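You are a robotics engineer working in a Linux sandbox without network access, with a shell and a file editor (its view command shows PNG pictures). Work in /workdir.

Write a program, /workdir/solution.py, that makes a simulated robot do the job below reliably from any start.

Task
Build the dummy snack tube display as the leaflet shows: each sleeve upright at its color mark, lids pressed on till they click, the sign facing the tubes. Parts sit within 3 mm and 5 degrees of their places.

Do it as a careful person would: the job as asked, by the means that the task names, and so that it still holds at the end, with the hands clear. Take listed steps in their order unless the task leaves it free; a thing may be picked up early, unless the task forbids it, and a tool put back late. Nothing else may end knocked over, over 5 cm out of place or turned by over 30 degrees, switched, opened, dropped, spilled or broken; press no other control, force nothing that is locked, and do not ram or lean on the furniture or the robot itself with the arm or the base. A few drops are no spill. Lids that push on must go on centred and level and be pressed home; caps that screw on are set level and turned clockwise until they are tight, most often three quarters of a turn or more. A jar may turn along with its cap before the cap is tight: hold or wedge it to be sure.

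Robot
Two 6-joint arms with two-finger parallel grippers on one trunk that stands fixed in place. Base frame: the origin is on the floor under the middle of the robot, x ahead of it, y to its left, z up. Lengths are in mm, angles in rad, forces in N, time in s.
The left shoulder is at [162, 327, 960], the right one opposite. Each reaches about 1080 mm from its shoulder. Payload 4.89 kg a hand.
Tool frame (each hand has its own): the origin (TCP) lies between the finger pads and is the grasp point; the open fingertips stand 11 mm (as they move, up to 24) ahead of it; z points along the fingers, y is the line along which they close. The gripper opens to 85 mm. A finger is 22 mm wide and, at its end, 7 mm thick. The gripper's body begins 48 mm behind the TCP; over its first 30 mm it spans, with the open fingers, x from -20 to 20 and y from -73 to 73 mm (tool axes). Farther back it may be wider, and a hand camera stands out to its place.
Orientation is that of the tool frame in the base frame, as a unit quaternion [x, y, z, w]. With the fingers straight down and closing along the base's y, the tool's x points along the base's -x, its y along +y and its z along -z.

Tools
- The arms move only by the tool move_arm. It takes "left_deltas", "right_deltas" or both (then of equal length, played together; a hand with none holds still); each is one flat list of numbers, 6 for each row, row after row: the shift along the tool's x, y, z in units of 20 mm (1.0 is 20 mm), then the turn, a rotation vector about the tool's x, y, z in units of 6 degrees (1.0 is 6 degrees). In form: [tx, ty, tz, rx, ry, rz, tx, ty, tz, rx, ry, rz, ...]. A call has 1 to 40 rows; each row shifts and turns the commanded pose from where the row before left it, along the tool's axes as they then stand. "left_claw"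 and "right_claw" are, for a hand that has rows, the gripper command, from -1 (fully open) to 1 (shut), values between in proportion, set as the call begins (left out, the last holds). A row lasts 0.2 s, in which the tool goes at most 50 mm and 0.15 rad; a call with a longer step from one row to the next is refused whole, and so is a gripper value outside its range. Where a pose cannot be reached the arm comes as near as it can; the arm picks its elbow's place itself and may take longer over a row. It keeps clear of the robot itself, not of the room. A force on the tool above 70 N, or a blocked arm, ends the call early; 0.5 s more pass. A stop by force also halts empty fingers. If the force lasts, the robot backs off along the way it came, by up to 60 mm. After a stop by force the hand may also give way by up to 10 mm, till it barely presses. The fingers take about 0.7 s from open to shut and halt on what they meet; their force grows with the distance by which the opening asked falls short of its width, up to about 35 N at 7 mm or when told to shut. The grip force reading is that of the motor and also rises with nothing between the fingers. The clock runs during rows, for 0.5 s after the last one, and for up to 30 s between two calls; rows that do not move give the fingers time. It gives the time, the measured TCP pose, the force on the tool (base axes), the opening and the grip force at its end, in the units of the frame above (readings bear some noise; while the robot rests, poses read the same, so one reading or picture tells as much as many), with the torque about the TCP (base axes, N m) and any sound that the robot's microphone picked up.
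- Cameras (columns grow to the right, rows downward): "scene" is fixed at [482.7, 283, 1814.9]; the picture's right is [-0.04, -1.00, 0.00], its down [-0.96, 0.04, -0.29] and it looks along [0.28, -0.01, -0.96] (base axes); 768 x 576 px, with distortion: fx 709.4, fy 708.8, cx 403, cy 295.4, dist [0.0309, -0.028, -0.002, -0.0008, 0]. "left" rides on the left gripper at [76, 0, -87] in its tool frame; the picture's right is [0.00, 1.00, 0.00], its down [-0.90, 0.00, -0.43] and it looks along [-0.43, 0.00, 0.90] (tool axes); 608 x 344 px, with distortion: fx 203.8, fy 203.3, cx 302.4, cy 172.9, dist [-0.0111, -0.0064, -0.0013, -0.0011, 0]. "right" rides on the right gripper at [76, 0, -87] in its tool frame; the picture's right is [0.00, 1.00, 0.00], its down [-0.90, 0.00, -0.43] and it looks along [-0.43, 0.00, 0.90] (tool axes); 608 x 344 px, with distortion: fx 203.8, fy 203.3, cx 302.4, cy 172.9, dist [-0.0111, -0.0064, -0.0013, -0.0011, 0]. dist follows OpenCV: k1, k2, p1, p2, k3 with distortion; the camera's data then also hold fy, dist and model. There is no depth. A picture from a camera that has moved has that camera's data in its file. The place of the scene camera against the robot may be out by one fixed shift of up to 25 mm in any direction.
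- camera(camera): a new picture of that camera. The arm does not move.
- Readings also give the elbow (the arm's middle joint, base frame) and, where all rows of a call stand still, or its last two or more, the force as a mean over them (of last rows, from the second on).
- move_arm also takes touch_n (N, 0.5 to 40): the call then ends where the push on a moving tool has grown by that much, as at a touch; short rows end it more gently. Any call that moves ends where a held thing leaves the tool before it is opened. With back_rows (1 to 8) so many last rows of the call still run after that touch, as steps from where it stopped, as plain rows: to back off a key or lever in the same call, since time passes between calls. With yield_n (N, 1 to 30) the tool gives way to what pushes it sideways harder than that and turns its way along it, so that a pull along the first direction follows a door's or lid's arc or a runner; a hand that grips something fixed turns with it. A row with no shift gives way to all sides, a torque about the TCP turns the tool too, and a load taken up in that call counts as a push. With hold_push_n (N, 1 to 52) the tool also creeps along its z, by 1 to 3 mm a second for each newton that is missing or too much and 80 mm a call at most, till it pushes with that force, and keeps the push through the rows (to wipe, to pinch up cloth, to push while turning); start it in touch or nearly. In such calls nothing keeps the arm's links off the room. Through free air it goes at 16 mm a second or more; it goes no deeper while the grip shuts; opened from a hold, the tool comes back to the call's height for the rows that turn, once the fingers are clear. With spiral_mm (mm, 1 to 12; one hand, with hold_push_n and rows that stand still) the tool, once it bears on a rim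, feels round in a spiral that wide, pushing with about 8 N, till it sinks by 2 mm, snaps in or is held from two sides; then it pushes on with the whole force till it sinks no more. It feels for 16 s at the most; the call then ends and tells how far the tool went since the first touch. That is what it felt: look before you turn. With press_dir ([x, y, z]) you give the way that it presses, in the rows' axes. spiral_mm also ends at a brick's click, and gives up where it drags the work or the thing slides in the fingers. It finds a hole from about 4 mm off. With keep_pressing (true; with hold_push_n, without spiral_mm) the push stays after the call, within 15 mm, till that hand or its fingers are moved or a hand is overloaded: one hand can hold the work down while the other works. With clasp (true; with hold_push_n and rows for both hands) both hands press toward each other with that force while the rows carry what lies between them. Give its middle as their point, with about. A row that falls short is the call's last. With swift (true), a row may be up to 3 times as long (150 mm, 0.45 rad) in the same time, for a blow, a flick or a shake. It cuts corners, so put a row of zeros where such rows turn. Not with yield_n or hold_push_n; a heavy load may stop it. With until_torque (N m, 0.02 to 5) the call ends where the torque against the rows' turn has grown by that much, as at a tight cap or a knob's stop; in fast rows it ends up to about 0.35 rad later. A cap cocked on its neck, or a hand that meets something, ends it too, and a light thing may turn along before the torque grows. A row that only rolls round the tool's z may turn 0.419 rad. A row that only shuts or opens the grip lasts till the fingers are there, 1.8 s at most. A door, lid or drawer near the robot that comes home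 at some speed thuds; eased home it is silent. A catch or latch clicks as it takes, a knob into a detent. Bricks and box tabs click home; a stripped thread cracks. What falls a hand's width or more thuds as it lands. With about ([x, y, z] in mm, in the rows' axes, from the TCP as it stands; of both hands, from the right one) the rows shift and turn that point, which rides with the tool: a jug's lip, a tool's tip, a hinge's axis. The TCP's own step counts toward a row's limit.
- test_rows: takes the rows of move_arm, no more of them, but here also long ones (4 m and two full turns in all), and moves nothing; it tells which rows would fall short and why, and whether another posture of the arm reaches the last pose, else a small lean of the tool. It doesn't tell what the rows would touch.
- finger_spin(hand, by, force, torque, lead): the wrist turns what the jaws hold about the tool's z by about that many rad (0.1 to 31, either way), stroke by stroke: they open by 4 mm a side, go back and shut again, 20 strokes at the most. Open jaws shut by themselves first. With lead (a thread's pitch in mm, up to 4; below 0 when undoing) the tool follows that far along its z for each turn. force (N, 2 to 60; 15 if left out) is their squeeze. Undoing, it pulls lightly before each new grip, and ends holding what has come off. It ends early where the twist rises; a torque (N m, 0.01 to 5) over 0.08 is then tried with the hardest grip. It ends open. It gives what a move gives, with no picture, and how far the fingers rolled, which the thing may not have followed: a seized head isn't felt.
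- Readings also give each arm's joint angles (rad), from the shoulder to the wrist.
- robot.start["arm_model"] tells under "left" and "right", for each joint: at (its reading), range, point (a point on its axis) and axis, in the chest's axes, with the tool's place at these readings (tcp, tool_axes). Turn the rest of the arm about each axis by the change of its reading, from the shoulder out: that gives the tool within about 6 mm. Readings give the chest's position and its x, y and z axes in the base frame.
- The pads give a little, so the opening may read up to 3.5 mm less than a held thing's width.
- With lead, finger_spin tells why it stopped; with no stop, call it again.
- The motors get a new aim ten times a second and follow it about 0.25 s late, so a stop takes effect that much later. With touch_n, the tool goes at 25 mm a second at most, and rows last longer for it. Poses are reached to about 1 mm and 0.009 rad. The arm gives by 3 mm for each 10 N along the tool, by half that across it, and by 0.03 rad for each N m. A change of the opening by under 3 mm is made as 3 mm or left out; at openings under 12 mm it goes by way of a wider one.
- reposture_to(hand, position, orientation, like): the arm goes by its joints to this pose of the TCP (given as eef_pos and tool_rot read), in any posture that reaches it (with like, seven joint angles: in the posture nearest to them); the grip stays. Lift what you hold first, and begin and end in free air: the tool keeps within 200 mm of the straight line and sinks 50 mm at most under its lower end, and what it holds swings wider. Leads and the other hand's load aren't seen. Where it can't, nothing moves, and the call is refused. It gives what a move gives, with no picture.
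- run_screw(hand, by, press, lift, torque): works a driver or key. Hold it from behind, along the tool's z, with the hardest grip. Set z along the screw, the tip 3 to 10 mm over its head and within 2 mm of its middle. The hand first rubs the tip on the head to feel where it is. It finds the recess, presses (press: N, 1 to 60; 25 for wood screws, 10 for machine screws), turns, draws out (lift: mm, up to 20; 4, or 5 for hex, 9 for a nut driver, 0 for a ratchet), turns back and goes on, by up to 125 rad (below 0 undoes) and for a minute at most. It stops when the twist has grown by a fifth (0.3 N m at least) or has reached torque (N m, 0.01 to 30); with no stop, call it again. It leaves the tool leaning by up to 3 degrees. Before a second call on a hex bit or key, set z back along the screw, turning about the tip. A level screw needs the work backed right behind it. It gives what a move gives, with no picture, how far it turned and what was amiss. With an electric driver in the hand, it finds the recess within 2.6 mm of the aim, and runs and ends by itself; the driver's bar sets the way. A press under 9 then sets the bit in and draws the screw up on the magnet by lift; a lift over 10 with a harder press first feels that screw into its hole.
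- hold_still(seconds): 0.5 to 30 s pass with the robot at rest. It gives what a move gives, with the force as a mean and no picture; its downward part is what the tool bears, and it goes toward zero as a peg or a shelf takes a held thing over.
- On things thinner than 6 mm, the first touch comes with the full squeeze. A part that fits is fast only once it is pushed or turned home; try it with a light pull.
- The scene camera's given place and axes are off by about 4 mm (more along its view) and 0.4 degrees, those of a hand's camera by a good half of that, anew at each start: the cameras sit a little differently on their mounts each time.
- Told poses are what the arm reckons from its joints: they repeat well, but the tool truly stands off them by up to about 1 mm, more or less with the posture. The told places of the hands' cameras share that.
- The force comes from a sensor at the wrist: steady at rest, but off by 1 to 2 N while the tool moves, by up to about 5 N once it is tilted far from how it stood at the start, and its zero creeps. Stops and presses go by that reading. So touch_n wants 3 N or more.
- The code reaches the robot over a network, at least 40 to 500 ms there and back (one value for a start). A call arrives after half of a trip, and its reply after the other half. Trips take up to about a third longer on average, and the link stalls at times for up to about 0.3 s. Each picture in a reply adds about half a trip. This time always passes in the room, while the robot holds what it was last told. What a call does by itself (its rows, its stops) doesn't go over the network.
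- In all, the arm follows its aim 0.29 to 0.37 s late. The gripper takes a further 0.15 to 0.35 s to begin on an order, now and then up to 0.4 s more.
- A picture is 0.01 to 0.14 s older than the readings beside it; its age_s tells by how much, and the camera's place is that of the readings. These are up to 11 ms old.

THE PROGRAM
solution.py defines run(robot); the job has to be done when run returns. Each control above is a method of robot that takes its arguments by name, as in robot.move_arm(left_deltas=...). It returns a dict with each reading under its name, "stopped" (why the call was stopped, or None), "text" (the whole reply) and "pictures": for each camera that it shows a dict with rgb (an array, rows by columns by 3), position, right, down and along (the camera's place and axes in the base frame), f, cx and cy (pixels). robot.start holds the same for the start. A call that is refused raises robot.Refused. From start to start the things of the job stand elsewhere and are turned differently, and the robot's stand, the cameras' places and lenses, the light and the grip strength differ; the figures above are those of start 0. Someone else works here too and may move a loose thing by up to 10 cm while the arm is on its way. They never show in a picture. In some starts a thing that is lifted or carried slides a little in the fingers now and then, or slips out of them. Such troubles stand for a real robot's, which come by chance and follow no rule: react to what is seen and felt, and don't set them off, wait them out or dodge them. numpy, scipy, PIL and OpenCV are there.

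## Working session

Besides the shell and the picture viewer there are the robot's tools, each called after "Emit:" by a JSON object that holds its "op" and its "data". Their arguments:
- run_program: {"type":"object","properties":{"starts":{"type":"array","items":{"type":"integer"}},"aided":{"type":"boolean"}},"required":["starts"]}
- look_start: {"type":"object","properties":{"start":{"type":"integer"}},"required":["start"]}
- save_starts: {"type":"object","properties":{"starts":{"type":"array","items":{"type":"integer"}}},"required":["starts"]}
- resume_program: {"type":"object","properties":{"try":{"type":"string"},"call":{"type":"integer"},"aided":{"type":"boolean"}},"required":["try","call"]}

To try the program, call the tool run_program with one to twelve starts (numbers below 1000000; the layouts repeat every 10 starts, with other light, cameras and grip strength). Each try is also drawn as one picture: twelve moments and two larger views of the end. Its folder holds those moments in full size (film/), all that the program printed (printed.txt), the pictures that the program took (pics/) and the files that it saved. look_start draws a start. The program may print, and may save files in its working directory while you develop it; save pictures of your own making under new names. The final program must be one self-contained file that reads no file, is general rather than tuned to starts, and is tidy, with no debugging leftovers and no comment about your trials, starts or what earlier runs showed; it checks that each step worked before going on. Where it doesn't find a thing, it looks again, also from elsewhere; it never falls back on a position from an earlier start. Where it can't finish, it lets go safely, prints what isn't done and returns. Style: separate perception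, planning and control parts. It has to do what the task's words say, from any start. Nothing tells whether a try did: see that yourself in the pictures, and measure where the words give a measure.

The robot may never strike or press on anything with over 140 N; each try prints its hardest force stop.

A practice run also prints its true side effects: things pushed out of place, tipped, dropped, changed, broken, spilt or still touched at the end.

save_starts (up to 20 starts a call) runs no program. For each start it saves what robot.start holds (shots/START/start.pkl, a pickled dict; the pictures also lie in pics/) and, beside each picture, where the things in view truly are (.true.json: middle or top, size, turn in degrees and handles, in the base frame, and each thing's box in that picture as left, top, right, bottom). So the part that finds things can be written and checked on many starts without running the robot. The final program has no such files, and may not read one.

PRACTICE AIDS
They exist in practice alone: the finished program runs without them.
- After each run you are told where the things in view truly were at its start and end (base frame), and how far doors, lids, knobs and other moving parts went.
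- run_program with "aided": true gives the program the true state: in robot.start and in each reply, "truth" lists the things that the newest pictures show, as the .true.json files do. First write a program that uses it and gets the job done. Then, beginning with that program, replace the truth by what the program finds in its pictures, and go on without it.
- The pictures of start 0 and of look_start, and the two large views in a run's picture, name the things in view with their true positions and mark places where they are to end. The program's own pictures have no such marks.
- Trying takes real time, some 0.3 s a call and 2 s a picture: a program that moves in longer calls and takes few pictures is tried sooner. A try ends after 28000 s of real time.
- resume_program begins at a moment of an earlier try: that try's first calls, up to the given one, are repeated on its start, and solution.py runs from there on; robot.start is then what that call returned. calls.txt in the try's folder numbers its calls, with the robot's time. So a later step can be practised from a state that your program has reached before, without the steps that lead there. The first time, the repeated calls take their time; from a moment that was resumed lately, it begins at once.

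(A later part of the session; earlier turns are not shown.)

```bash
cd /workdir; cat dev/p1_see.py
```

```text
# ======================================================================================
# Perception
# ======================================================================================

ANY_TINT = (0.0, 0.0, 0.0)
BRIGHT = (0.58, 0.58, 0.58)
DARK = (-0.58, -0.58, -0.58)
YELLOW = (0.55, 0.55, -0.63)
WARM = (0.71, 0.0, -0.71)
PINK = (0.71, -0.71, 0.0)
HUES = {"yellow": (42, 72, 0.18), "wood": (16, 54, 0.24), "green": (85, 170, 0.3), "pink": (300, 358, 0.3),
        "blue": (198, 245, 0.35)}     # from, to (degrees) and the least saturation
SLIVER = 0.015      # the angle under which a face's two edges run together


def camera_frame(picture):
    axes = np.array([picture["right"], picture["down"], picture["along"]], float).T
    return Frame(np.array(picture["position"], float), Rotation.from_matrix(axes).as_matrix())


@dataclass
class Calibration:
    """A camera's true frame in the told one, and by how much what it shows may still be out."""
    slack: float
    correction: Frame = ORIGIN


class View:
    """One picture with its camera."""

    def __init__(self, picture, calibration):
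        self.told, self.calibration = camera_frame(picture), calibration
        self.frame = self.told @ calibration.correction
        self.focal = np.array([picture["f"], picture.get("fy", picture["f"])], float)
        self.middle = np.array([picture["cx"], picture["cy"]], float)
        self.dist = np.array(picture.get("dist", np.zeros(5)), float)
        self.rgb = cv2.GaussianBlur(np.asarray(picture["rgb"], np.float32), (0, 0), 0.6)
        self.size = np.array(self.rgb.shape[1::-1])
        self.robot_depth = np.full(self.rgb.shape[:2], np.inf, np.float32)

    @cached_property
    def colors(self):
        """For each name of a colour, the pixels that have it."""
        hue, saturation, value = cv2.split(cv2.cvtColor(self.rgb / 255, cv2.COLOR_RGB2HSV))
        grey = saturation < 0.3
        dull = value[grey & (value > 0.1) & (value < 0.62) & np.isinf(self.robot_depth)]
        table = np.median(dull) if dull.size else 0.4
        found = {name: (hue > low) & (hue < high) & (saturation > least) & (value > 0.12)
                 for name, (low, high, least) in HUES.items()}
        glaring = value > 0.92
        found["wood"] &= (hue < 42) | (glaring & (saturation < 0.5))
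        found["yellow"] &= (saturation > 0.5) | (value > 0.75)
        wood, white = found["wood"], grey & (value > 1.5 * table)
        bore = (wood & (value < 1.6 * table)) | (value < 0.5 * table)
        found.update({"grey": grey, "pale": grey & (value > 1.05 * table), "white": white, "table": grey & ~white,
                      "lit wood": wood & (value > table), "no wood": ~wood, "glare": grey & (value > 0.97),
                      "tube": np.logical_or.reduce([found[name] for name in COLORS] + [bore]),
                      "print": found["pink"] | found["yellow"] | wood})
        return found

    @cached_property
    def grain(self):
        """How clearly the picture changes along one direction, as the cosine and sine of twice its angle."""
        dx, dy = (cv2.Sobel(self.rgb, cv2.CV_32F, *order) / 8 for order in ((1, 0), (0, 1)))
        xx, yy, xy = (cv2.GaussianBlur(product.sum(-1), (0, 0), 0.8) for product in (dx * dx, dy * dy, dx * dy))
        return np.stack([xx - yy, 2 * xy], -1) / (xx + yy + 10.0 ** 2)[..., None]

    def lens(self, local):
        """Pixels of points given in the camera's frame."""
        flat = local[..., :2] / np.maximum(local[..., 2:], 5.0)
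        x, y = flat[..., 0], flat[..., 1]
        k1, k2, p1, p2, k3 = self.dist
        r2 = np.minimum(x * x + y * y, 4.0)
        gain = 1 + r2 * (k1 + r2 * (k2 + r2 * k3))
        near = r2 < 4.0
        bent = np.stack([x * gain + near * (2 * p1 * x * y + p2 * (r2 + 2 * x * x)),
                         y * gain + near * (p1 * (r2 + 2 * y * y) + 2 * p2 * x * y)], -1)
        return bent * self.focal + self.middle

    def pixels(self, points):
        return self.lens(self.frame.to_local(points))

    def error(self, places):
        """How well this picture tells the place of what stands there."""
        rays = self.frame.p - places
        return self.calibration.slack + 0.7 * (rays ** 2).sum(-1) / (self.focal[0] * np.maximum(rays[..., 2], 10))

    def inside(self, pixels, margin=2):
        return ((pixels >= margin) & (pixels <= self.size - 1 - margin)).all(-1)

    def at(self, image, pixels):
        """An image's values at the nearest pixels."""
        whole = np.clip(np.rint(pixels), 0, self.size - 1).astype(int)
        return image[whole[..., 1], whole[..., 0]]

    def _cover(self, depth, points, distance):
        local = self.frame.to_local(points)
        local = local[local[:, 2] > 10]
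        if len(local) >= 3:
            hull = cv2.convexHull(np.rint(np.clip(self.lens(local), -4000, 4000)).astype(np.int32))
            x, y, w, h = cv2.boundingRect(hull)
            window = depth[max(y, 0):max(y + h, 0), max(x, 0):max(x + w, 0)]
            if window.size:
                mask = np.zeros(window.shape, np.uint8)
                cv2.fillConvexPoly(mask, hull - (max(x, 0), max(y, 0)), 1)
                window[(mask > 0) & (window > distance)] = distance

    def mask_robot(self, balls):
        """Marks what the robot hides, given as balls (x, y, z, radius)."""
        angles = np.arange(10) * np.pi / 5
        for *centre, radius in balls:
            ray = centre - self.frame.p
            if np.linalg.norm(ray) > radius + 10:
                side = unit(np.cross(ray, self.frame.R[:, 0]))
                ring = np.outer(np.cos(angles), side) + np.outer(np.sin(angles), unit(np.cross(ray, side)))
                self._cover(self.robot_depth, centre + 1.08 * radius * ring, np.linalg.norm(ray) - radius - 80)

    def depth_of(self, things):
        """For each pixel, how far away the robot or the nearest of these things is."""
        depth = self.robot_depth.copy()
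        for thing in things:
            if thing.kind != "stand":
                self._cover(depth, thing.surface(), np.linalg.norm(thing.centre - self.frame.p))
        return cv2.erode(depth, np.ones((5, 5), np.uint8))

    def unhidden(self, local, depth):
        pixels = self.lens(local)
        return (self.inside(pixels) & (local[..., 2] > 20)
                & (np.linalg.norm(local, axis=-1) < self.at(depth, pixels)))

    def find_edges(self, pixels, normals, tints, reach):
        """Looks along each normal for an edge whose inner side has more of the tint.

        Returns the edges' offsets in pixels, their strengths and how much brighter their inner sides are.
        """
        steps = np.arange(-math.ceil(2 * reach) - 2, math.ceil(2 * reach) + 3) / 2
        along = normals[:, ::-1] * [1, -1]
        profile = 0.0
        for aside in (-1.0, 0.0, 1.0):
            samples = (pixels + aside * along)[:, None] + steps[:, None] * normals[:, None]
            profile = profile + cv2.remap(self.rgb, samples.astype(np.float32), None, cv2.INTER_CUBIC,
                                          borderMode=cv2.BORDER_REPLICATE) / 3
        fall = profile[:, :-2] - profile[:, 2:]
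        contrast = np.linalg.norm(fall, axis=-1)
        tinted = np.maximum(np.einsum("nsc,nc->ns", fall, tints) - 1.0, 0)
        strength = np.where(tints.any(1)[:, None], np.sqrt(tinted * contrast), contrast)
        before, here, after = strength[:, :-2], strength[:, 1:-1], strength[:, 2:]
        places = steps[2:-2]
        merit = np.where((here >= before) & (here > after) & (here > 4),
                         np.sqrt(np.abs(here)) * np.exp(-(places / reach) ** 2), 0)
        rows, best = np.arange(len(pixels)), merit.argmax(1)
        a, b, c = before[rows, best], here[rows, best], after[rows, best]
        offsets = places[best] + 0.25 * np.clip((c - a) / np.maximum(2 * b - a - c, 1e-6), -1, 1)
        return offsets, np.where(merit[rows, best] > 0, b, 0.0), fall[rows, best + 1].mean(-1)


@dataclass
class Outline:
    """Points on a thing's edges in its own frame, each with the edge's direction, the way out
    of the thing, the tint of its inner side and whether it is in sight."""
    points: np.ndarray
    tangents: np.ndarray
    outward: np.ndarray
    tints: np.ndarray
    in_sight: np.ndarray

    @staticmethod
    def joined(pieces):
        """Each piece is a tuple of the five fields, broadcast to (eyes, points)."""
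        columns = [[np.broadcast_to(value, piece[4].shape + (3,)) for value in piece[:4]] + [piece[4]]
                   for piece in pieces]
        return Outline(*(np.concatenate(column, axis=1) for column in zip(*columns)))

    def first(self, keep):
        """The kept points of the first eye."""
        return Outline(*(value[0][keep] for value in vars(self).values()))


def ring_edge(eyes, count, radius, z, upper, lower, tint, crease=None, below=None):
    """A round edge between two faces, whose normals rise by the given degrees.

    The tint holds where the edge is a contour. Where both faces are in sight, the edge is left
    out unless its upper side's tint is given as the crease, and the face below is no mere sliver.
    """
    angles = (np.arange(count) + 0.5) * 2 * np.pi / count
    radial = np.stack([np.cos(angles), np.sin(angles), 0 * angles], 1)
    points = radius * radial + z * UP
    rays = eyes[:, None] - points

    def normal(degrees):
        return math.cos(math.radians(degrees)) * radial + math.sin(math.radians(degrees)) * UP

    over, under = (rays * normal(upper)).sum(-1), (rays * normal(lower)).sum(-1)
    both, in_sight = (over > 0) & (under > 0), (over > 0) != (under > 0)
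    if crease:
        in_sight |= both & (under * (below or 1e3) > SLIVER * (rays ** 2).sum(-1))
    middle = (upper + lower) / 2
    return (points, np.cross(UP, radial), np.where(both[..., None], normal(middle - 90), normal(middle)),
            np.where(both[..., None], crease or tint, tint), in_sight)


def side_edges(eyes, count, radius, low, high, tint):
    """The two lines along which a cylinder's side turns away from the eye."""
    distance = np.hypot(eyes[:, 0], eyes[:, 1])
    spread = np.arccos(np.clip(radius / np.maximum(distance, 1e-6), 0, 1))
    angles = np.arctan2(eyes[:, 1], eyes[:, 0])[:, None] + spread[:, None] * np.repeat([-1, 1], count)
    radial = np.stack([np.cos(angles), np.sin(angles), 0 * angles], -1)
    heights = np.tile(low + (high - low) * (np.arange(count) + 0.5) / count, 2)
    in_sight = np.broadcast_to((distance > 1.3 * radius)[:, None], angles.shape)
    return radius * radial + heights[:, None] * UP, UP, radial, tint, in_sight


def line_edge(eyes, spacing, a, b, outward, tint, face=UP, unless=None):
    """A straight edge of a face. It is left out where the face across it (unless) shows as a sliver."""
    a, b, face = np.array(a, float), np.array(b, float), np.array(face, float)
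    count = max(1, round((np.linalg.norm(b - a) - 4) / spacing))
    points = (a + b) / 2 + np.outer((np.arange(count) + 0.5) / count - 0.5, b - a - 4 * unit(b - a))
    rays = eyes[:, None] - points
    in_sight = unit(rays) @ face > 0.08
    if unless:
        width = (rays @ np.array(outward, float)) * unless / (rays ** 2).sum(-1)
        in_sight &= (width < 0) | (width > SLIVER)
    return points, unit(b - a), np.array(outward, float), tint, in_sight


def rectangle_edges(eyes, spacing, middle, half, z, tint, sides=(0, 1, 2, 3), unless=None):
    corners = [(middle[0] + sx * half[0], middle[1] + sy * half[1], z)
               for sx, sy in ((-1, -1), (1, -1), (1, 1), (-1, 1), (-1, -1))]
    outward = [(0, -1, 0), (1, 0, 0), (0, 1, 0), (-1, 0, 0)]
    return [line_edge(eyes, spacing, corners[i], corners[i + 1], outward[i], tint, unless=unless) for i in sides]


def face_edges(eyes, spacing, kind, side, tint, stripe=0.0):
    """The edges of a card's front (side -1) or back below a stripe along its top, the bottom one first."""
    width, thickness, height = np.array(BOXES[kind]) - stripe * UP
    corners = [(x * width / 2, side * thickness / 2, z * height) for x, z in ((-1, 0), (1, 0), (1, 1), (-1, 1), (-1, 0))]
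    outward = [(0, 0, -1), (1, 0, 0), (0, 0, 1), (-1, 0, 0)]
    return [line_edge(eyes, spacing, a, b, out, tint, (0, side, 0)) for a, b, out in zip(corners, corners[1:], outward)]


def unless_behind(eyes, piece, radius, low, high):
    """An edge without those points that a cylinder about the axis hides."""
    points = piece[0]
    rays = eyes[:, None] - points
    shares = [np.maximum((z - points[..., 2]) / (rays[..., 2] + 1e-6), 0) for z in (low, high)]
    enters, leaves = np.minimum(*shares), np.maximum(*shares)
    nearest = np.clip(-(points * rays)[..., :2].sum(-1) / ((rays[..., :2] ** 2).sum(-1) + 1e-6), enters, leaves)
    passes = np.linalg.norm((points + nearest[..., None] * rays)[..., :2], axis=-1) < radius
    return piece[:4] + (piece[4] & ~(passes & (leaves > 0)),)


def outline(kind, eyes, density=1.0, aloft=False):
    """The edges of a kind of thing, as seen from each of some places in its own frame.

    The sides of weights and lids mirror what is below, so other edges show when they are aloft.
    """
    n, spacing = round(64 * density), 3.0 / density
    if kind in SHAPES:
        radius, top = SHAPES[kind].radius, SHAPES[kind].height
    if kind == "weight":
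        knob = [ring_edge(eyes, n if aloft else n // 2, KNOB_TOP_RADIUS, top, 90, 40, ANY_TINT, ANY_TINT),
                side_edges(eyes, n // 16, KNOB_RADIUS, DISC_HEIGHT, top - 3, ANY_TINT)]
        rim = ring_edge(eyes, n, radius, DISC_HEIGHT, 90, 0, ANY_TINT, ANY_TINT)
        pieces = [unless_behind(eyes, piece, radius, 0.0, DISC_HEIGHT) for piece in knob]
        pieces += [unless_behind(eyes, rim, KNOB_RADIUS, DISC_HEIGHT, top),
                   ring_edge(eyes, n, radius, 0.0, -18 if aloft else -90, -90, ANY_TINT, ANY_TINT)]
    elif kind == "core":
        pieces = [ring_edge(eyes, n, CORE_TOP_RADIUS, top, 90, 30, WARM, ANY_TINT),
                  ring_edge(eyes, n, radius, top - CORE_TAPER, 30, 0, WARM, BRIGHT, top),
                  ring_edge(eyes, n, radius, 0.0, 0, -90, WARM),
                  ring_edge(eyes, n // 2, CORE_BORE, 0.0, -90, -90, BRIGHT, BRIGHT),
                  side_edges(eyes, n // 4, radius, 0.0, top - CORE_TAPER, WARM)]
    elif kind == "sleeve":
        pieces = [ring_edge(eyes, n, radius, top, 90, 0, ANY_TINT, ANY_TINT),
                  ring_edge(eyes, n, SLEEVE_BORE, top, 90, 90, DARK, DARK),
                  ring_edge(eyes, n, radius - 0.8, SLEEVE_BAND, 0, 0, DARK, DARK, top),
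                  side_edges(eyes, n // 4, radius, SLEEVE_BAND, top, ANY_TINT)]
    elif kind == "lid":
        pieces = [ring_edge(eyes, n, radius, top, 90, 0, YELLOW, *((ANY_TINT,) if aloft else (BRIGHT, top))),
                  ring_edge(eyes, n, radius, 0.0, -12 if aloft else 0, -90, YELLOW),
                  side_edges(eyes, n // 16, radius, 0.0, top, YELLOW)]
    elif kind == "stand":
        pieces = rectangle_edges(eyes, spacing, (0, 0), STAND_HALF, STAND_HEIGHT, BRIGHT, unless=STAND_HEIGHT)
        pieces += rectangle_edges(eyes, spacing, (0, SLOT_Y), SLOT_HALF, STAND_HEIGHT, DARK)
        for x in POCKET_X:
            pieces += rectangle_edges(eyes, spacing, (x, MARK_Y), MARK_HALF, STAND_HEIGHT, DARK, (1, 2, 3))
    elif kind == "leaflet":
        pieces = face_edges(eyes, 3 * spacing, kind, -1, BRIGHT)
    elif kind == "sign":
        pieces = face_edges(eyes, spacing, kind, -1, PINK, SIGN_STRIPE) + face_edges(eyes, spacing, kind, 1, ANY_TINT)
        pieces += rectangle_edges(eyes, spacing, (0, 0), (SIGN_HALF, BOXES[kind][1] / 2), SIGN_HEIGHT, BRIGHT, (0, 2))
    elif kind == "rest":
        pieces = rectangle_edges(eyes, spacing, (0, 0), REST_HALF, REST_HEIGHT, WARM)
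        pieces = [piece[:4] + (piece[4] & (piece[0][:, 1] * eyes[:, 1:2] > -3000),) for piece in pieces]
        for side in (-1, 1):
            pieces += [(piece[0] + REST_FLOOR * UP,) + piece[1:4] + (piece[4] | (np.abs(unit(eyes)[:, 1:2]) < 0.1),)
                       for piece in face_edges(eyes, 2 * spacing, "sign", side, ANY_TINT)[1:]]
    return Outline.joined(pieces)


class Sighting:
    """The edges of one thing in one view, found near where they are expected, but for those that are in a socket."""

    def __init__(self, view, kind, depth, socket=None, aloft=False):
        self.view, self.kind, self.depth, self.socket, self.aloft = view, kind, depth, socket, aloft

    def search(self, pose, reach):
        """The pose is the thing's frame in the camera's."""
        edges = outline(self.kind, pose.inverse().p[None], aloft=self.aloft)
        local = pose.to_world(edges.points[0])
        sunk = self.socket is not None and self.socket.distance(self.view.frame.to_world(local)) < 1
        edges = edges.first(edges.in_sight[0] & self.view.unhidden(local, self.depth) & np.logical_not(sunk))
        self.points = edges.points
        pixels = self.view.lens(pose.to_world(edges.points))
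        normals = unit(self.view.lens(pose.to_world(edges.points + 0.2 * edges.tangents)) - pixels)[:, ::-1] * [1, -1]
        out = self.view.lens(pose.to_world(edges.points + 0.2 * edges.outward)) - pixels
        self.normals = normals * np.where((normals * out).sum(1) < 0, -1, 1)[:, None]
        offsets = strengths = brighter = np.zeros(0)
        if len(pixels):
            offsets, strengths, brighter = self.view.find_edges(pixels, self.normals, edges.tints, reach)
        self.glow = np.tanh(brighter / 30)
        self.found = pixels + offsets[:, None] * self.normals
        self.trust = strengths ** 2 / (strengths ** 2 + 12.0 ** 2)

    def errors(self, pose, glow=0.0):
        """In pixels along the normals. Bright things look wider by the glow."""
        return ((self.view.lens(pose.to_world(self.points)) - self.found) * self.normals).sum(1) + glow * self.glow


@dataclass
class Fit:
    values: np.ndarray
    spread: np.ndarray      # what is left of each value's uncertainty
    match: float            # the share of the edges in sight that were found where they belong
    count: int


def adjust(sightings, model, spread, reaches=(4.0, 2.5, 1.5, 1.5), start=None):
    """Fits values, each near zero within its spread, so that the edges meet those in the pictures.

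    For the values, the model gives each sighting's (pose, glow).
    """
    spread = np.array(spread, float)
    values = np.zeros(len(spread)) if start is None else np.array(start, float)

    def errors(at):
        return np.concatenate([s.errors(*placed) for s, placed in zip(sightings, model(at))])

    for reach in reaches:
        for sighting, (pose, _) in zip(sightings, model(values)):
            sighting.search(pose, reach)
        trust, error = np.concatenate([s.trust for s in sightings]), errors(values)
        slopes = np.stack([(errors(values + 0.01 * step) - error) * 100 for step in np.diag(spread)], 1)
        move = np.zeros(len(spread))
        for scale in np.array([0.6, 0.4, 0.3, 0.3]) * reach:
            weights = 1.5 * trust / (1 + ((error + slopes @ move) / scale) ** 2) ** 2
            information = slopes.T @ (weights[:, None] * slopes) + np.eye(len(spread))
            move = -np.linalg.solve(information, slopes.T @ (weights * error) + values / spread)
        values = values + move * spread
    match = (trust * (np.abs(errors(values)) < 0.8)).sum() / max(len(trust), 1)
    return Fit(values, spread * np.sqrt(np.diag(np.linalg.inv(information))), match, len(trust))


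@dataclass
class Probe:
    """Points of a thing, in its own frame, that show a colour, if they are seen from their side."""
    points: np.ndarray
    color: str
    facing: tuple = (0, 0, 0)
    least_cosine: float = -1.0


def probes(kind):
    if kind == "stand":
        around = np.r_[grid((-152, 152), (-40, 0, 40), [12]), grid((-110, -40, 40, 110), (-77, 77), [12])]
        return [Probe(grid((-128, -44, 44, 128), (-38, 0, 32), [STAND_HEIGHT]), "white"), Probe(around, "table")]
    if kind == "leaflet":
        row = np.linspace(-198, 198, 9)
        return [Probe(np.r_[grid(row, [0], [12]), grid((-200, 200), [0], (60, 110, 160, 210))], "white"),
                Probe(np.r_[grid(row, [-10], [-12]), grid((-224, 224), [0], (10, 40))], "table")]
    if kind == "rest":
        around = np.r_[grid((-74, 74), (-20, 20), [12]), grid((-45, 0, 45), (-44, 44), [12])]
        halves = [Probe(grid((-52, -18, 18, 52), [18 * side], [REST_HEIGHT]), "wood", (0, side, 0), -0.03)
                  for side in (-1, 1)]
        return halves + [Probe(around, "no wood"),
                         Probe(grid((-88, 0, 88), [0], (35, 100, 170)), "print", (0, -1, 0), 0.15),
                         Probe(grid((-88, 0, 88), [0], (35, 100, 170)), "grey", (0, 1, 0), 0.15)]
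    radius, top = SHAPES[kind].radius, SHAPES[kind].height
    ring = 0.7 * radius * np.array([heading(angle) for angle in np.arange(6) * np.pi / 3])
    if kind == "weight":
        return [Probe(ring + DISC_HEIGHT * UP, "pale")]
    color = {"core": "lit wood", "sleeve": "tube", "lid": "yellow"}[kind]
    return [Probe(np.r_[ring + (top - 3) * UP, ring + 0.4 * top * UP], color)]


def color_scores(view, kind, places, axes, depth, glare=False):
    """For each place, how well the picture's colours suit a thing that stands there.

    The axes hold for all places, or there are some for each. With glare, washed-out pixels suit too.
    """
    scores = np.ones(len(places))
    for probe in probes(kind):
        local = view.frame.to_local(places[:, None] + probe.points @ np.swapaxes(axes, -1, -2))
        seen, pixels = view.unhidden(local, depth), view.lens(local)
        suits = view.at(view.colors[probe.color], pixels) | (glare and view.at(view.colors["glare"], pixels))
        share = (suits & seen).sum(1) / np.maximum(seen.sum(1), 0.6 * len(probe.points))
        facing = (unit(view.frame.p - places) * (axes @ probe.facing)).sum(-1) > probe.least_cosine
        scores *= np.where(facing, share, 1.0)
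    return scores


def edge_scores(view, kind, places, axes, depth, aloft=False):
    """The same for the directions of the picture's edges. Also gives the share of the outline in sight."""
    scores, shares = [], []
    for some in np.array_split(np.arange(len(places)), len(places) // 1500 + 1):
        own = axes if axes.ndim == 2 else axes[some]
        edges = outline(kind, ((view.frame.p - places[some])[:, None] @ own)[:, 0], 0.4, aloft)
        to_camera = np.swapaxes(own, -1, -2) @ view.frame.R
        local = view.frame.to_local(places[some])[:, None] + edges.points @ to_camera
        pixels = view.lens(local)
        x, y = np.moveaxis(unit(view.lens(local + 0.3 * edges.tangents @ to_camera) - pixels), -1, 0)
        seen = edges.in_sight & view.unhidden(local, depth)
        grain = view.at(view.grain, pixels)
        agreement = ((y * y - x * x) * grain[..., 0] - 2 * x * y * grain[..., 1]) * seen
        count = np.maximum(edges.in_sight.sum(1), 1)
        scores.append(agreement.sum(1) / np.maximum(seen.sum(1), 0.6 * count))
        shares.append(seen.sum(1) / count)
    return np.concatenate(scores), np.concatenate(shares)


def find(view, kind, ground, depth, tilt=0.0, count=4):
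    """The likeliest frames of a kind of thing that rests on some of the ground's points, with their scores."""
    is_round = kind in SHAPES
    step = {"leaflet": 0.04, "stand": 0.07, "rest": 0.1}.get(kind, 0.17)
    yaws = [0.0] if is_round and abs(math.sin(tilt)) < 0.1 else np.arange(0, 2 * np.pi, step)
    pixels = view.pixels(ground + Thing(kind, resting(kind, np.zeros(3), 0.0, tilt)).centre)
    nearby = cv2.blur(view.colors[probes(kind)[0].color].astype(np.float32), (21, 21))
    ground = ground[view.inside(pixels, -20) & (view.at(nearby, pixels) > 0.1)]
    tries = []
    for yaw in yaws:
        origin = resting(kind, np.zeros(3), yaw, tilt)
        colors = color_scores(view, kind, ground + origin.p, origin.R, depth)
        likely = colors > 0.35
        edges = edge_scores(view, kind, ground[likely] + origin.p, origin.R, depth)[0]
        tries.append(np.c_[colors[likely] * (0.2 + edges), ground[likely], np.full(len(edges), yaw)])
    tries = np.vstack(tries)
    found = []
    while len(tries) and len(found) < count:
        best = tries[tries[:, 0].argmax()]
        tries = tries[np.linalg.norm(tries[:, 1:3] - best[1:3], axis=1) > (30 if is_round else 70)]
        found.append(climb(view, kind, best[1:4], best[4], tilt, depth, len(yaws) > 1 and step))
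    return sorted(found, key=lambda pair: -pair[0])


def climb(view, kind, place, yaw, tilt, depth, yaw_step):
    """Betters a rough place and yaw on ever finer grids. Returns (score, frame)."""
    turns = (0, np.pi) if kind in ("stand", "rest") else (0,)
    for size in (4.0, 2.0, 1.0) if kind not in SHAPES else (1.5, 0.7):
        places, tries = place + grid(*[np.arange(-3, 4) * size] * 2, [0]), []
        for angle in yaw + np.add.outer(turns, np.arange(-3, 4) * yaw_step * size / 8 if yaw_step else [0]).ravel():
            origin = resting(kind, np.zeros(3), angle, tilt)
            scores = (edge_scores(view, kind, places + origin.p, origin.R, depth)[0]
                      * np.sqrt(color_scores(view, kind, places + origin.p, origin.R, depth)))
            tries.append((scores.max(), scores.argmax(), angle))
        score, index, yaw = max(tries)
        place = places[index]
    return score, resting(kind, place, yaw, tilt)


def swarm(views, depths, kind, centres, directions):
    """Breeds guesses at a round part's middle and axis toward what suits several views. Returns its best frame."""
    random, half = np.random.default_rng(0), SHAPES[kind].height / 2
    for scatter in (9.0, 7.0, 5.0, 4.0, 3.0, 2.0, 1.5, 1.0, 0.0):
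        axes = axes_along(directions)
        places = centres - half * axes[..., 2]
        colors = sum(color_scores(view, kind, places, axes, depth) for view, depth in zip(views, depths))
        likely = np.argsort(-colors)[:3000]
        edges = sum(edge_scores(view, kind, places[likely], axes[likely], depth)[0] for view, depth in zip(views, depths))
        best = likely[np.argsort(-colors[likely] * (0.25 + edges / len(views)))[:35]]
        parents = np.resize(best, 700)
        noise = random.normal(0, scatter, (700, 6)) * random.random((700, 1)) * (np.arange(700) >= len(best))[:, None]
        centres, directions = centres[parents] + noise[:, :3], axes[parents, :, 2] + noise[:, 3:] / 30
    return Frame(places[best[0]], axes[best[0]])
```

```bash
cd /workdir; cat dev/p4_job.py
```

```text
# ======================================================================================
# The job
# ======================================================================================

ATTEMPTS = 8
CALIBRATION_VIEWS = ((0.0, 0.0, 260), (0.0, 0.25, 215), (0.8, 0.0, 195), (1.6, 0.0, 240), (2.5, 0.0, 205),
                     (0.0, -0.4, 215), (-1.6, -0.4, 215), (-1.6, 0.0, 240))     # yaw, lean, distance
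HOPS = [np.zeros(3)] * 2 + [radius * heading(angle) for radius, count in ((1.4, 6), (2.8, 8))
                            for angle in np.arange(count) * 2 * np.pi / count]
SIGN_HOPS = (0.0, 0.5, -0.5, 1.0, -1.0, 1.6, -1.6, 2.2, -2.2)      # across the slot
SIGN_BITE = 7.0     # how deep the sign's first corner goes before the rest follows


class Job:
    """Takes the leaflet's steps one by one, checking each.

    The arm that is nearer to the stand does the work; the other helps with what that one can't reach or see.
    """

    def __init__(self, robot):
        self.rig, self.world = Rig(robot), World()
        self.hand, self.helper = self.rig.hands
        self.grasp = None           # of the held thing
        self.attempt = 0            # how often the present step has been tried before
        self.in_trouble = False
        self.snaps_before = 0       # as the newest part was taken
        self.pressed = set()        # the pockets whose lids are home
        self.sign_home = False
        self.sign_bias = 0.0        # across the slot, against the way that the sign was left leaning

    def other(self, hand):
        return self.helper if hand is self.hand else self.hand

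    # ---- moving the empty hands

    def planner(self, hand):
        world, other = self.world, self.other(hand)
        obstacles = world.things() + [Body(other.body)] + [world.held] * (world.holder == other.name)
        return Planner(hand.arm, world, obstacles, self.attempt)

    def travel(self, hand, goal, opening=None, margin=20.0):
        """Takes a hand to a tool frame, over all loose parts. Tells whether there is a way."""
        planner = self.planner(hand)
        balls = np.vstack([hand_balls(width) for width in {hand.opening, hand.opening if opening is None else opening}])
        way = planner.way(hand.aim, goal, balls, margin, self.world.headroom())
        if way:
            hand.follow(planner.frames_along(way, 38.0), rest=2, opening=opening)
        return bool(way)

    def go(self, hand, goal, opening=None):
        """The same, if need be more closely past things, or by way of the hand's parking place."""
        if not (self.travel(hand, goal, opening) or self.travel(hand, goal, opening, 9.0)
                or self.travel(hand, hand.arm.parked(), None, 9.0) and self.travel(hand, goal, opening, 9.0)):
            raise Trouble("there is no free way")

    def park(self, hand, bearing=0.6):
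        goal = hand.arm.parked(bearing)
        if np.linalg.norm(goal.p - hand.frame.p) > 20 and hand.name != self.world.holder:
            self.go(hand, goal, 85.0)

    def get_clear(self):
        """After trouble, opens a hand that is down among the things and draws it back."""
        for hand in self.rig.hands:
            gap = self.planner(hand).rate([[hand.frame]], hand_balls(hand.opening))[1][0]
            if gap < 15 and hand.name != self.world.holder:
                hand.grip(min(hand.opening + 14, 85))
                hand.back_off()
        self.in_trouble = False

    # ---- looking

    def look(self, hand):
        view = View(hand.picture(), self.world.cameras[hand.name])
        view.mask_robot(np.vstack([hand.frame.carry(hand_balls(hand.opening)), self.other(hand).body]))
        return view

    def look_from_above(self):
        view = View(self.rig.picture("scene"), self.world.cameras["scene"])
        view.mask_robot(np.vstack([hand.body for hand in self.rig.hands]))
        return view

    def look_at(self, hand, target, distance, cost=None, margin=25.0):
        """A view of a place from a cheap viewpoint, by default with the hand turned as it is. None if there is none."""
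        for farther in (0, 60, 130):
            for tool in self.planner(hand).viewpoints(target, distance + farther, cost or posed_like(hand.yaw), margin):
                if self.travel(hand, tool, margin=margin - 5):
                    return self.look(hand)
        return None

    def get_bearings(self):
        """Finds the things, and the true places of the cameras against the stand."""
        world = self.world = World()
        for bearing in np.roll((0.6, 1.1, 0.1), -self.attempt):
            for hand in self.rig.hands:
                self.park(hand, bearing)
            scene = self.look_from_above()
            world.survey(scene)
            if world.stand and world.sign:
                break
        if world.stand is None:
            raise Trouble("the stand is not in sight")
        self.hand, self.helper = sorted(self.rig.hands,
                                        key=lambda hand: np.linalg.norm(hand.arm.mount - world.stand.frame.p))
        self.park(self.helper)
        hand, as_seen = self.hand, world.stand.frame.p
        outward = hand.arm.bearing(as_seen)
        views = (self.look_at(hand, as_seen, 330, posed_like(outward + yaw), FAR) for yaw in (0.0, 0.8, -0.8))
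        if not any(view and world.measure_stand(view) for view in views):
            raise Trouble("the hand's camera doesn't find the stand")
        world.align_scene(scene, as_seen)
        as_seen = world.stand.frame.p
        views = [self.look_at(hand, as_seen + STAND_HEIGHT * UP, distance, posed_like(outward + hand.arm.mirror[1] * yaw, lean))
                 for yaw, lean, distance in CALIBRATION_VIEWS]
        views = list(filter(None, views))
        if len(views) < 4 or not world.calibrate_hand(hand.name, views):
            raise Trouble("the views of the stand don't agree")
        world.align_scene(scene, as_seen)
        for view in views:
            world.review(view)
            world.survey(view)
        if not world.read_marks(views):
            raise Trouble("the marks can't be read")

    def views_of_table(self):
        """Looks from above, then with the hands from more and more places."""
        for hand in self.rig.hands:
            self.park(hand, (0.6, 1.1, 0.1)[self.attempt % 3])
        yield self.look_from_above()
        for target, turned in search_targets(self.world):
            for hand in (self.hand, self.helper):
                view = self.look_at(hand, target, 300, posed_like(hand.arm.bearing(target) + turned))
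                self.park(self.helper)
                if view:
                    yield view
                    break

    def search(self):
        """Looks for what is unaccounted for. In the end, it makes do with poorer likenesses."""
        world, views = self.world, []
        for view in self.views_of_table():
            views.append(view)
            world.review(view)
            world.survey(view)
            if world.is_complete():
                return
        for view in views:
            world.survey(view, FAINT)
        if not world.is_complete():
            world.ruled_out.clear()
            raise Trouble("not all things are found")

    def examine(self, part):
        """Looks at a doubted part from three sides, and feels whether a lid lies on its back."""
        world = self.world
        place = np.r_[part.centre[:2], world.table_z + 25]
        for hand in (self.hand, self.helper):
            self.park(self.other(hand))
            directions = [heading(hand.arm.bearing(place) + aside) - 1.2 * UP for aside in (0.0, 1.9, -1.9)]
            views = list(filter(None, (self.look_at(hand, place, 260, looking_along(hand.yaw, direction), 30.0)
                                       for direction in directions)))
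            if len(views) > 1:
                break
        else:
            world.loose.remove(part)
            raise Trouble("its place can't be seen")
        if world.locate(part, views) and part.kind == "lid" and part in world.loose and world.stands_free(part):
            tool = plan_press(self.planner(hand), part.frame.to_world(SHAPES["lid"].height * UP))
            if tool and self.feel(hand, tool) < -5:
                part.frame = part.frame @ upside_down(SHAPES["lid"].height)
            hand.shift(35 * UP * bool(tool), step=12.0, rest=2)

    def feel(self, hand, tool, step=3.0):
        """Lowers the shut fingertips till they touch. Returns how far above this tool frame that is."""
        self.go(hand, tool.shifted(30 * UP), 0.0)
        hand.picture()
        if not hand.line(tool.shifted(8 * UP), step=5.0, touch_n=4):
            hand.line(tool.shifted(-8 * UP), step=step, touch_n=4)
        return hand.frame.p[2] - tool.p[2]

    # ---- handling a round part

    def take(self, hand, move):
        """Grips a part and carries it over its goal."""
        world, part, grasp, color = self.world, move.thing, move.grasp, move.thing.color
        self.park(self.other(hand))
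        self.go(hand, look_pose(world, move.pick), move.opening)
        if part not in world.review(self.look(hand)) and not (part.sure and self.attempt > 1):
            world.doubt(part)
            raise Trouble(f"the {part.kind} is not where it was")
        ways_in = [move.pick, backed(move.pick, 20), backed(move.pick, 45)]
        spare, gap = self.planner(hand).without(part).rate([ways_in], hand_balls(move.opening))
        if part.color != color or spare[0] < 0 or gap[0] < 2:
            raise Trouble(f"the {part.kind} needs another grasp")
        part.sure = False
        if hand.line(backed(move.pick, 50), move.pick, touch_n=8, rest=1):
            raise Trouble(f"the fingers met something on their way to the {part.kind}")
        if world.measure(self.look(hand), part) is False:
            raise Trouble(f"the {part.kind} is no longer there")
        if np.linalg.norm(move.pick.p - hand.frame.p) > 1.2:
            hand.shift(move.pick.p - hand.frame.p, touch_n=8)
        if not hand.take_hold(grasp):
            raise Trouble(f"the grip on the {part.kind} failed")
        view = self.look(hand)
        part.frame = part.frame.shifted(-hand.frame.to_local(part.centre)[1] * hand.frame.R[:, 1])
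        world.measure(view, part, least_share=0.25)
        part.sure, self.grasp, self.snaps_before = True, grasp, self.rig.snaps
        world.take_up(part, hand.name, hand.frame.inverse() @ part.frame)
        self.carry(hand, move.hover)

    def lift(self, hand):
        """The tool's frame once the held thing is clear, and the grasp as it now is."""
        world = self.world
        world.held.frame = hand.frame @ world.grip
        return (lift_pose(hand.arm, hand.aim, clear_height(world, world.held)),
                replace(self.grasp, frame=world.grip.inverse()))

    def carry(self, hand, hover):
        world, planner, (lift, grasp) = self.world, self.planner(hand), self.lift(hand)
        way = carrying_way(planner, world.held, grasp, lift, hover)
        if way is None:
            raise Trouble(f"there is no way for the {world.held.kind}")
        hand.line(lift, step=7.0)
        hand.follow(planner.frames_along(way, 22.0), rest=2)
        world.held.frame = hand.frame @ world.grip

    def release(self, hand):
        self.world.let_go()
        hand.grip(self.grasp.width + 12)
        hand.back_off()

    def set_down(self, hand):
        """Lowers the held thing till it touches, or till the hand all but does, and lets go.

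        How it comes to rest remains to be seen.
        """
        world, thing, balls = self.world, self.world.held, hand.body
        thing.frame = hand.frame @ world.grip
        lowest = min(thing.surface()[:, 2].min() + 2, (balls[:, 2] - balls[:, 3])[balls[:, 3] > 5].min() - 2)
        hand.shift((world.table_z - lowest) * UP, step=3.0, touch_n=4)
        thing.frame = hand.frame @ world.grip
        world.doubt(thing)
        self.release(hand)

    def holding_hand(self):
        return next(hand for hand in self.rig.hands if hand.name == self.world.holder)

    def put_aside(self):
        """Sets the held part down on the table, to be taken anew."""
        hand, (lift, grasp) = self.holding_hand(), self.lift(self.holding_hand())
        hover = plan_setting_down(self.planner(hand), self.world.held, grasp, lift)
        if hover is None:
            raise Trouble("there is no place for it")
        self.carry(hand, hover)
        self.set_down(hand)

    def relocate(self, part):
        """Leaves a part upright, or nearer to that, where the working arm can take it.

        If it is hemmed in, a neighbour is moved away instead, or it is dragged into the open.
        """
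        for thing, hand in itertools.product([part] + neighbours(self.world, part), (self.hand, self.helper)):
            move = plan_relocation(self.planner(hand), thing, self.hand.arm)
            if move:
                self.take(hand, move)
                self.world.measure_held(self.look(hand), hand.frame)
                return self.set_down(hand)
        self.world.doubt(part)
        for hand in (self.hand, self.helper):
            plan = None if self.world.stands_free(part) else plan_drag(self.planner(hand), part)
            if plan:
                return self.drag(hand, *plan)
        raise Trouble(f"the {part.kind} can't be taken")

    def drag(self, hand, tool, shift):
        self.park(self.other(hand))
        if abs(self.feel(hand, tool, 1.0)) < 7:
            hand.wipe(shift, 3.5)
        hand.shift(35 * UP, step=8.0, rest=2)

    def line_up(self, index, offset):
        """Brings the held part upright and just over its seat."""
        world, hand, part = self.world, self.hand, self.world.held
        shape = SHAPES[part.kind]
        for _ in range(5):
            if not hand.holds(self.grasp.width):
                raise Lost(f"the {part.kind} has left the fingers")
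            view = self.look(hand)
            if not world.measure_held(view, hand.frame):
                raise Trouble(f"the {part.kind} is not seen in the fingers")
            if part.frame.tilt > 0.21 or np.linalg.norm((world.grip @ self.grasp.frame).p) > 14:
                raise Trouble(f"the {part.kind} has slid far in the fingers")
            if not world.measure_stand(view, [part]):
                raise Trouble("the stand is not where it was")
            error = world.seat(index, part.kind) + offset + (shape.entry - shape.seat + 3.5) * UP - part.frame.p
            if np.linalg.norm(error[:2]) > 25:
                raise Trouble("the stand has been moved")
            if part.frame.tilt > 0.025:
                level = np.cross(part.frame.R[:, 2], UP)
                hand.line(hand.aim.turned(level, part.frame.p).shifted(error + 5 * UP), step=8.0, rest=2)
            elif np.linalg.norm(error[:2]) > 0.6 or abs(error[2]) > 2.5:
                hand.shift(error, step=6.0, rest=2)
            else:
                hand.aim = hand.aim.shifted(np.r_[error[:2], 0])
                return

    def insert(self, index):
        """Lowers the held part onto its seat, lifting and aiming anew where it lands on a rim."""
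        world, hand, part = self.world, self.hand, self.world.held
        drop = SHAPES[part.kind].entry - SHAPES[part.kind].seat

        def height():
            return (hand.frame @ world.grip).p[2] - world.seat(index, part.kind)[2]

        for number, offset in enumerate(HOPS):
            self.line_up(index, offset)
            if part.kind == "sleeve":       # on a rim, it slides in its light grip
                hand.shift(-13 * UP, step=3.0, touch_n=5, rest=1)
                world.measure_held(self.look(hand), hand.frame)
            if part.kind != "sleeve" or height() < drop - 4:
                hand.shift(-(height() + 4) * UP, step=3.0 if drop < 30 else 4.5, touch_n=5)
            if height() > 2.5 and part.kind == "lid" and number:
                hand.shift(-(height() + 6) * UP, step=3.0, touch_n=13)
            if height() < 2.5:
                part.frame = Frame(np.r_[(hand.frame @ world.grip).p[:2], world.seat(index, part.kind)[2]])
                return
            hand.line(Frame(hand.frame.p + (drop + 4 - height()) * UP, hand.aim.R), step=6.0, rest=2)
        raise Trouble(f"the {part.kind} doesn't go home")

    def add_part(self, kind):
        """Adds one part of a kind to a pocket that lacks it."""
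        world, hand = self.world, self.hand
        parts = [part for part in world.loose if part.kind == kind]
        for part in parts:
            view = kind == "sleeve" and part.color is None and self.look_at(hand, part.centre, 210)
            if view:
                world.measure(view, part)
        plan = plan_seating(self.planner(hand), kind)
        if plan is None and not pairings(world, kind):
            for part in parts:
                world.doubt(part)
            raise Trouble("no sleeve shows the colour that is wanted")
        if plan is None:
            return self.relocate(parts[self.attempt % len(parts)])
        index, move = plan
        self.take(hand, move)
        self.insert(index)
        part, part.sure = move.thing, False
        self.release(hand)
        view = self.look(hand)
        world.measure_stand(view, [part])
        if not world.measure_placed(view, part, index):
            raise Trouble(f"the {kind} doesn't sit right")
        world.stack(part, index)

    def press_lid(self, index):
        world, hand = self.world, self.hand
        tool = plan_press(self.planner(hand), world.stacks[index][-1].frame.p + SHAPES["lid"].height * UP)
        if tool is None:
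            raise Trouble("the lid can't be reached")
        height = self.feel(hand, tool)
        for force in (30, 40, 50) if abs(height) < 4 else ():
            hand.press_down(force)
            if self.rig.snaps > self.snaps_before or force == 50 and self.attempt > 1:
                self.pressed.add(index)
                break
        hand.shift(35 * UP, step=12.0, rest=2)
        if index not in self.pressed:
            world.unstack(index)
            raise Trouble("the lid doesn't click home")

    # ---- handling the sign

    def inspect_sign(self, hand):
        """Measures the upright sign from both ends of its front, or as near to that as the arm gets."""
        world, sign, views = self.world, self.world.sign, []
        for aside, across in ((-0.3, 0.6), (0.3, 0.6), (0.0, -0.6)):
            direction = sign.frame.R @ [aside, across, -0.8]
            view = self.look_at(hand, sign.centre, 290, looking_along(hand.yaw, direction), 35.0)
            if view and world.held and not views:
                world.measure_held(view, self.other(hand).frame)
            if view and world.sign_is_in_slot():
                world.register(view, 1.5)
            views += filter(None, [view])
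            if len(views) >= 2 and world.measure_sign(views):
                return views
        if world.held is None:
            world.doubt(sign)
        raise Trouble("the sign is not where it was")

    def grip_sign(self, hand, move, views):
        world = self.world
        self.go(hand, look_pose(world, move.pick), move.opening)
        view = self.look(hand)
        if world.sign_is_gone(view) or not world.measure_sign(views + [view]):
            raise Trouble("the sign is not where it was")
        if hand.line(move.pick, touch_n=6, rest=1):
            raise Trouble("the fingers met something on their way to the sign")
        hand.picture()
        hand.shift(move.pick.p - hand.frame.p, rest=1)
        if not hand.take_hold(move.grasp):
            raise Trouble("the grip on the sign failed")
        hand.picture()
        if world.held:
            self.release(self.other(hand))
        self.grasp = move.grasp
        world.take_up(world.sign, hand.name, between_pads(hand.frame.inverse() @ world.sign.frame))

    def fetch_sign(self):
        """Brings the sign over the slot, by way of the helper if the working arm can't reach it."""
        world, hand, helper = self.world, self.hand, self.helper
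        if world.held is None and plan_sign(self.planner(hand)) is None:
            self.park(hand)
            views = self.inspect_sign(helper)
            move = plan_handover(self.planner(helper), self.planner(hand))
            if move is None:
                raise Trouble("the sign can't be taken")
            self.grip_sign(helper, move, views)
            self.carry(helper, move.hover)
        self.park(helper)
        views = self.inspect_sign(hand)
        move = plan_sign(self.planner(hand))
        if move is None:
            raise Trouble("the sign needs another grasp")
        self.grip_sign(hand, move, views)
        self.park(helper)
        self.carry(hand, move.hover)

    def measure_sign_in_hand(self):
        """The holding hand's camera sees the sign only edge-on, so the helper sees whether it has slid."""
        world, helper, slot = self.world, self.helper, self.world.slot()
        front, back = (slot.R @ [0, side, -0.7] for side in (1, -1))
        view = self.look_at(helper, slot.p + 70 * UP, 340, looking_along(helper.yaw, front, back), 40.0)
        if view and world.register(view, 3.0) and world.measure_held(view, self.hand.frame):
            world.grip = between_pads(world.grip)

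    def line_up_sign(self, corner, across):
        """Brings the sign's near corner just over the slot."""
        world, hand, sign = self.world, self.hand, self.world.sign
        for _ in range(3):
            view = self.look(hand)
            sign.frame = hand.frame @ world.grip
            if not world.measure_stand(view, [sign]):
                raise Trouble("the stand is not where it was")
            slot = world.slot()
            entry = sign_entry(slot, corner, 3.0).shifted(across * slot.R[:, 1])
            error = entry.to_world(corner) - sign.frame.to_world(corner)
            if np.linalg.norm(error) > 45:
                raise Trouble("the stand has been moved")
            if angle_between(entry, sign.frame) > 0.025:
                hand.line(entry.shifted(6 * UP) @ world.grip.inverse(), step=5.0, rest=2)
            elif abs(error @ slot.R[:, 1]) > 0.4 or np.linalg.norm(error) > 1.5:
                hand.shift(error, step=5.0, rest=2)
            else:
                hand.aim = hand.aim.shifted(error * [1, 1, 0])
                return

    def insert_sign(self):
        """Sets the corner under the hand into the slot, then lets the rest of the edge follow."""
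        world, hand, corner = self.world, self.hand, near_corner(self.world.grip.inverse())

        def held():
            world.sign.frame = hand.frame @ world.grip
            return world.sign.frame

        for number, across in enumerate(SIGN_HOPS):
            if number % 3 == 0:
                self.measure_sign_in_hand()
            self.line_up_sign(corner, across)
            slot = world.slot()
            hand.shift(-(3.0 + SIGN_BITE) * UP, step=1.0, touch_n=3)
            depth = SLOT_DEPTH - slot.to_local(held().to_world(corner))[2]
            if depth > SIGN_BITE - 2.5:
                break
            hand.shift((depth + 3.0) * UP, step=4.0, rest=2)
        else:
            raise Trouble("the sign doesn't find the slot")
        hand.picture()
        press = math.copysign(2.0 + min(self.attempt, 3), corner[0])    # on the slot's end, so that the far corner fits
        error = corner + (press, 0, SLOT_DEPTH - SIGN_BITE) - slot.to_local(held().to_world(corner))
        hand.shift(slot.R @ (error * [1, 0, 1]), step=2.0, touch_n=5)
        hand.line(hand.aim.turned(math.asin(held().R[2, 0]) * slot.R[:, 1], held().to_world(corner)), step=2.0, touch_n=5)
        hand.shift(-0.7 * press * slot.R[:, 0], step=1.0)
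        hand.shift(-(SLOT_DEPTH - SIGN_BITE + 3) * UP, step=2.0, touch_n=5)
        hand.picture()
        held()
        self.measure_sign_in_hand()
        if not world.sign_is_in_slot():
            raise Trouble("the sign doesn't go down the slot")

    def straddle_sign(self):
        """Brings the open fingers astride the sign in its slot."""
        hand, upright = self.hand, self.world.slot() @ self.grasp.frame
        self.go(hand, backed(upright, 55), SIGN_OPENING)
        hand.picture()
        if hand.line(upright, touch_n=6, rest=1):
            raise Trouble("the fingers met something on their way to the sign")

    def steady_sign(self):
        hand, slot = self.hand, self.world.slot()
        for across, step in steadying_strokes(slot, hand.frame, hand.grip(STEADYING_OPENING)):
            hand.picture()
            error = across + self.sign_bias - slot.to_local(hand.frame.to_world(PAD))[1]
            hand.shift(error * slot.R[:, 1], step=step, rest=2)
        hand.back_off(50.0)

    def add_sign(self):
        world, hand, sign = self.world, self.hand, self.world.sign
        if world.holder == hand.name:
            self.carry(hand, sign_entry(world.slot(), near_corner(world.grip.inverse()), HOVER) @ world.grip.inverse())
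        elif world.held or not world.sign_is_in_slot():
            self.fetch_sign()
        else:
            self.straddle_sign()
        if world.held:
            self.insert_sign()
            world.let_go()
        self.steady_sign()
        self.park(self.helper)
        sign.error = 2.0
        self.inspect_sign(hand)
        if world.sign_is_in_slot():
            self.sign_home = abs(world.sign_lean()) < 2.2
            self.sign_bias = np.clip(self.sign_bias - np.sign(world.sign_lean()), -2, 2)

    def find_sign(self):
        world = self.world
        world.rest = world.sign = None
        self.search()

    # ---- the whole

    def next_step(self):
        """The name and the action of what is to be done next, or None."""
        world = self.world
        if self.in_trouble:
            return "getting clear", self.get_clear
        if world.marks is None:
            return "finding the stand", self.get_bearings
        if world.held and world.held.kind in SHAPES:
            return f"putting a {world.held.kind} aside", self.put_aside
        if world.held:
            return "setting up the sign", self.add_sign
        for part in world.loose:
            if not part.sure:
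                return f"examining a {part.kind}", partial(self.examine, part)
        if not world.is_complete():
            return "finding all things", self.search
        if not world.sign.sure:
            return "finding the sign", self.find_sign
        for part in world.loose:
            if not world.stands_free(part):
                return f"setting a {part.kind} upright", partial(self.relocate, part)
        for index, stack in enumerate(world.stacks):
            if len(stack) == len(SHAPES) and index not in self.pressed:
                return "pressing a lid", partial(self.press_lid, index)
        for kind in SHAPES:
            if world.open_pockets(kind):
                return f"adding a {kind}", partial(self.add_part, kind)
        return None if self.sign_home else ("setting up the sign", self.add_sign)

    def undone(self):
        """What the display still lacks."""
        lacks = [f"{list(SHAPES)[level]} {index + 1}" for level in range(len(SHAPES))
                 for index, stack in enumerate(self.world.stacks) if len(stack) <= level]
        lacks += [f"the press on lid {index + 1}" for index in range(3) if index not in self.pressed]
        return lacks + ["the sign"] * (not self.sign_home)

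    def try_step(self, name, action):
        try:
            action()
        except Trouble as trouble:
            print(f"{name}: {trouble}")
            self.in_trouble = True
            if isinstance(trouble, Lost) and self.world.held:
                self.world.held.frame = self.holding_hand().frame @ self.world.grip
                self.world.doubt(self.world.let_go())

    def run(self):
        attempts = collections.Counter()
        while step := self.next_step():
            key = step[0], len(self.undone())
            self.attempt = attempts[key]
            attempts[key] += 1
            if self.attempt == ATTEMPTS * (3 if self.in_trouble else 1):
                break
            self.try_step(*step)
        if self.world.held:
            self.try_step("letting go", partial(self.set_down, self.holding_hand()))
        for hand in self.rig.hands:
            self.try_step("parking", partial(self.park, hand))
        print(f"Not done: {', '.join(self.undone())}." if self.undone() else "The display is built.")


def run(robot):
    Job(robot).run()
```

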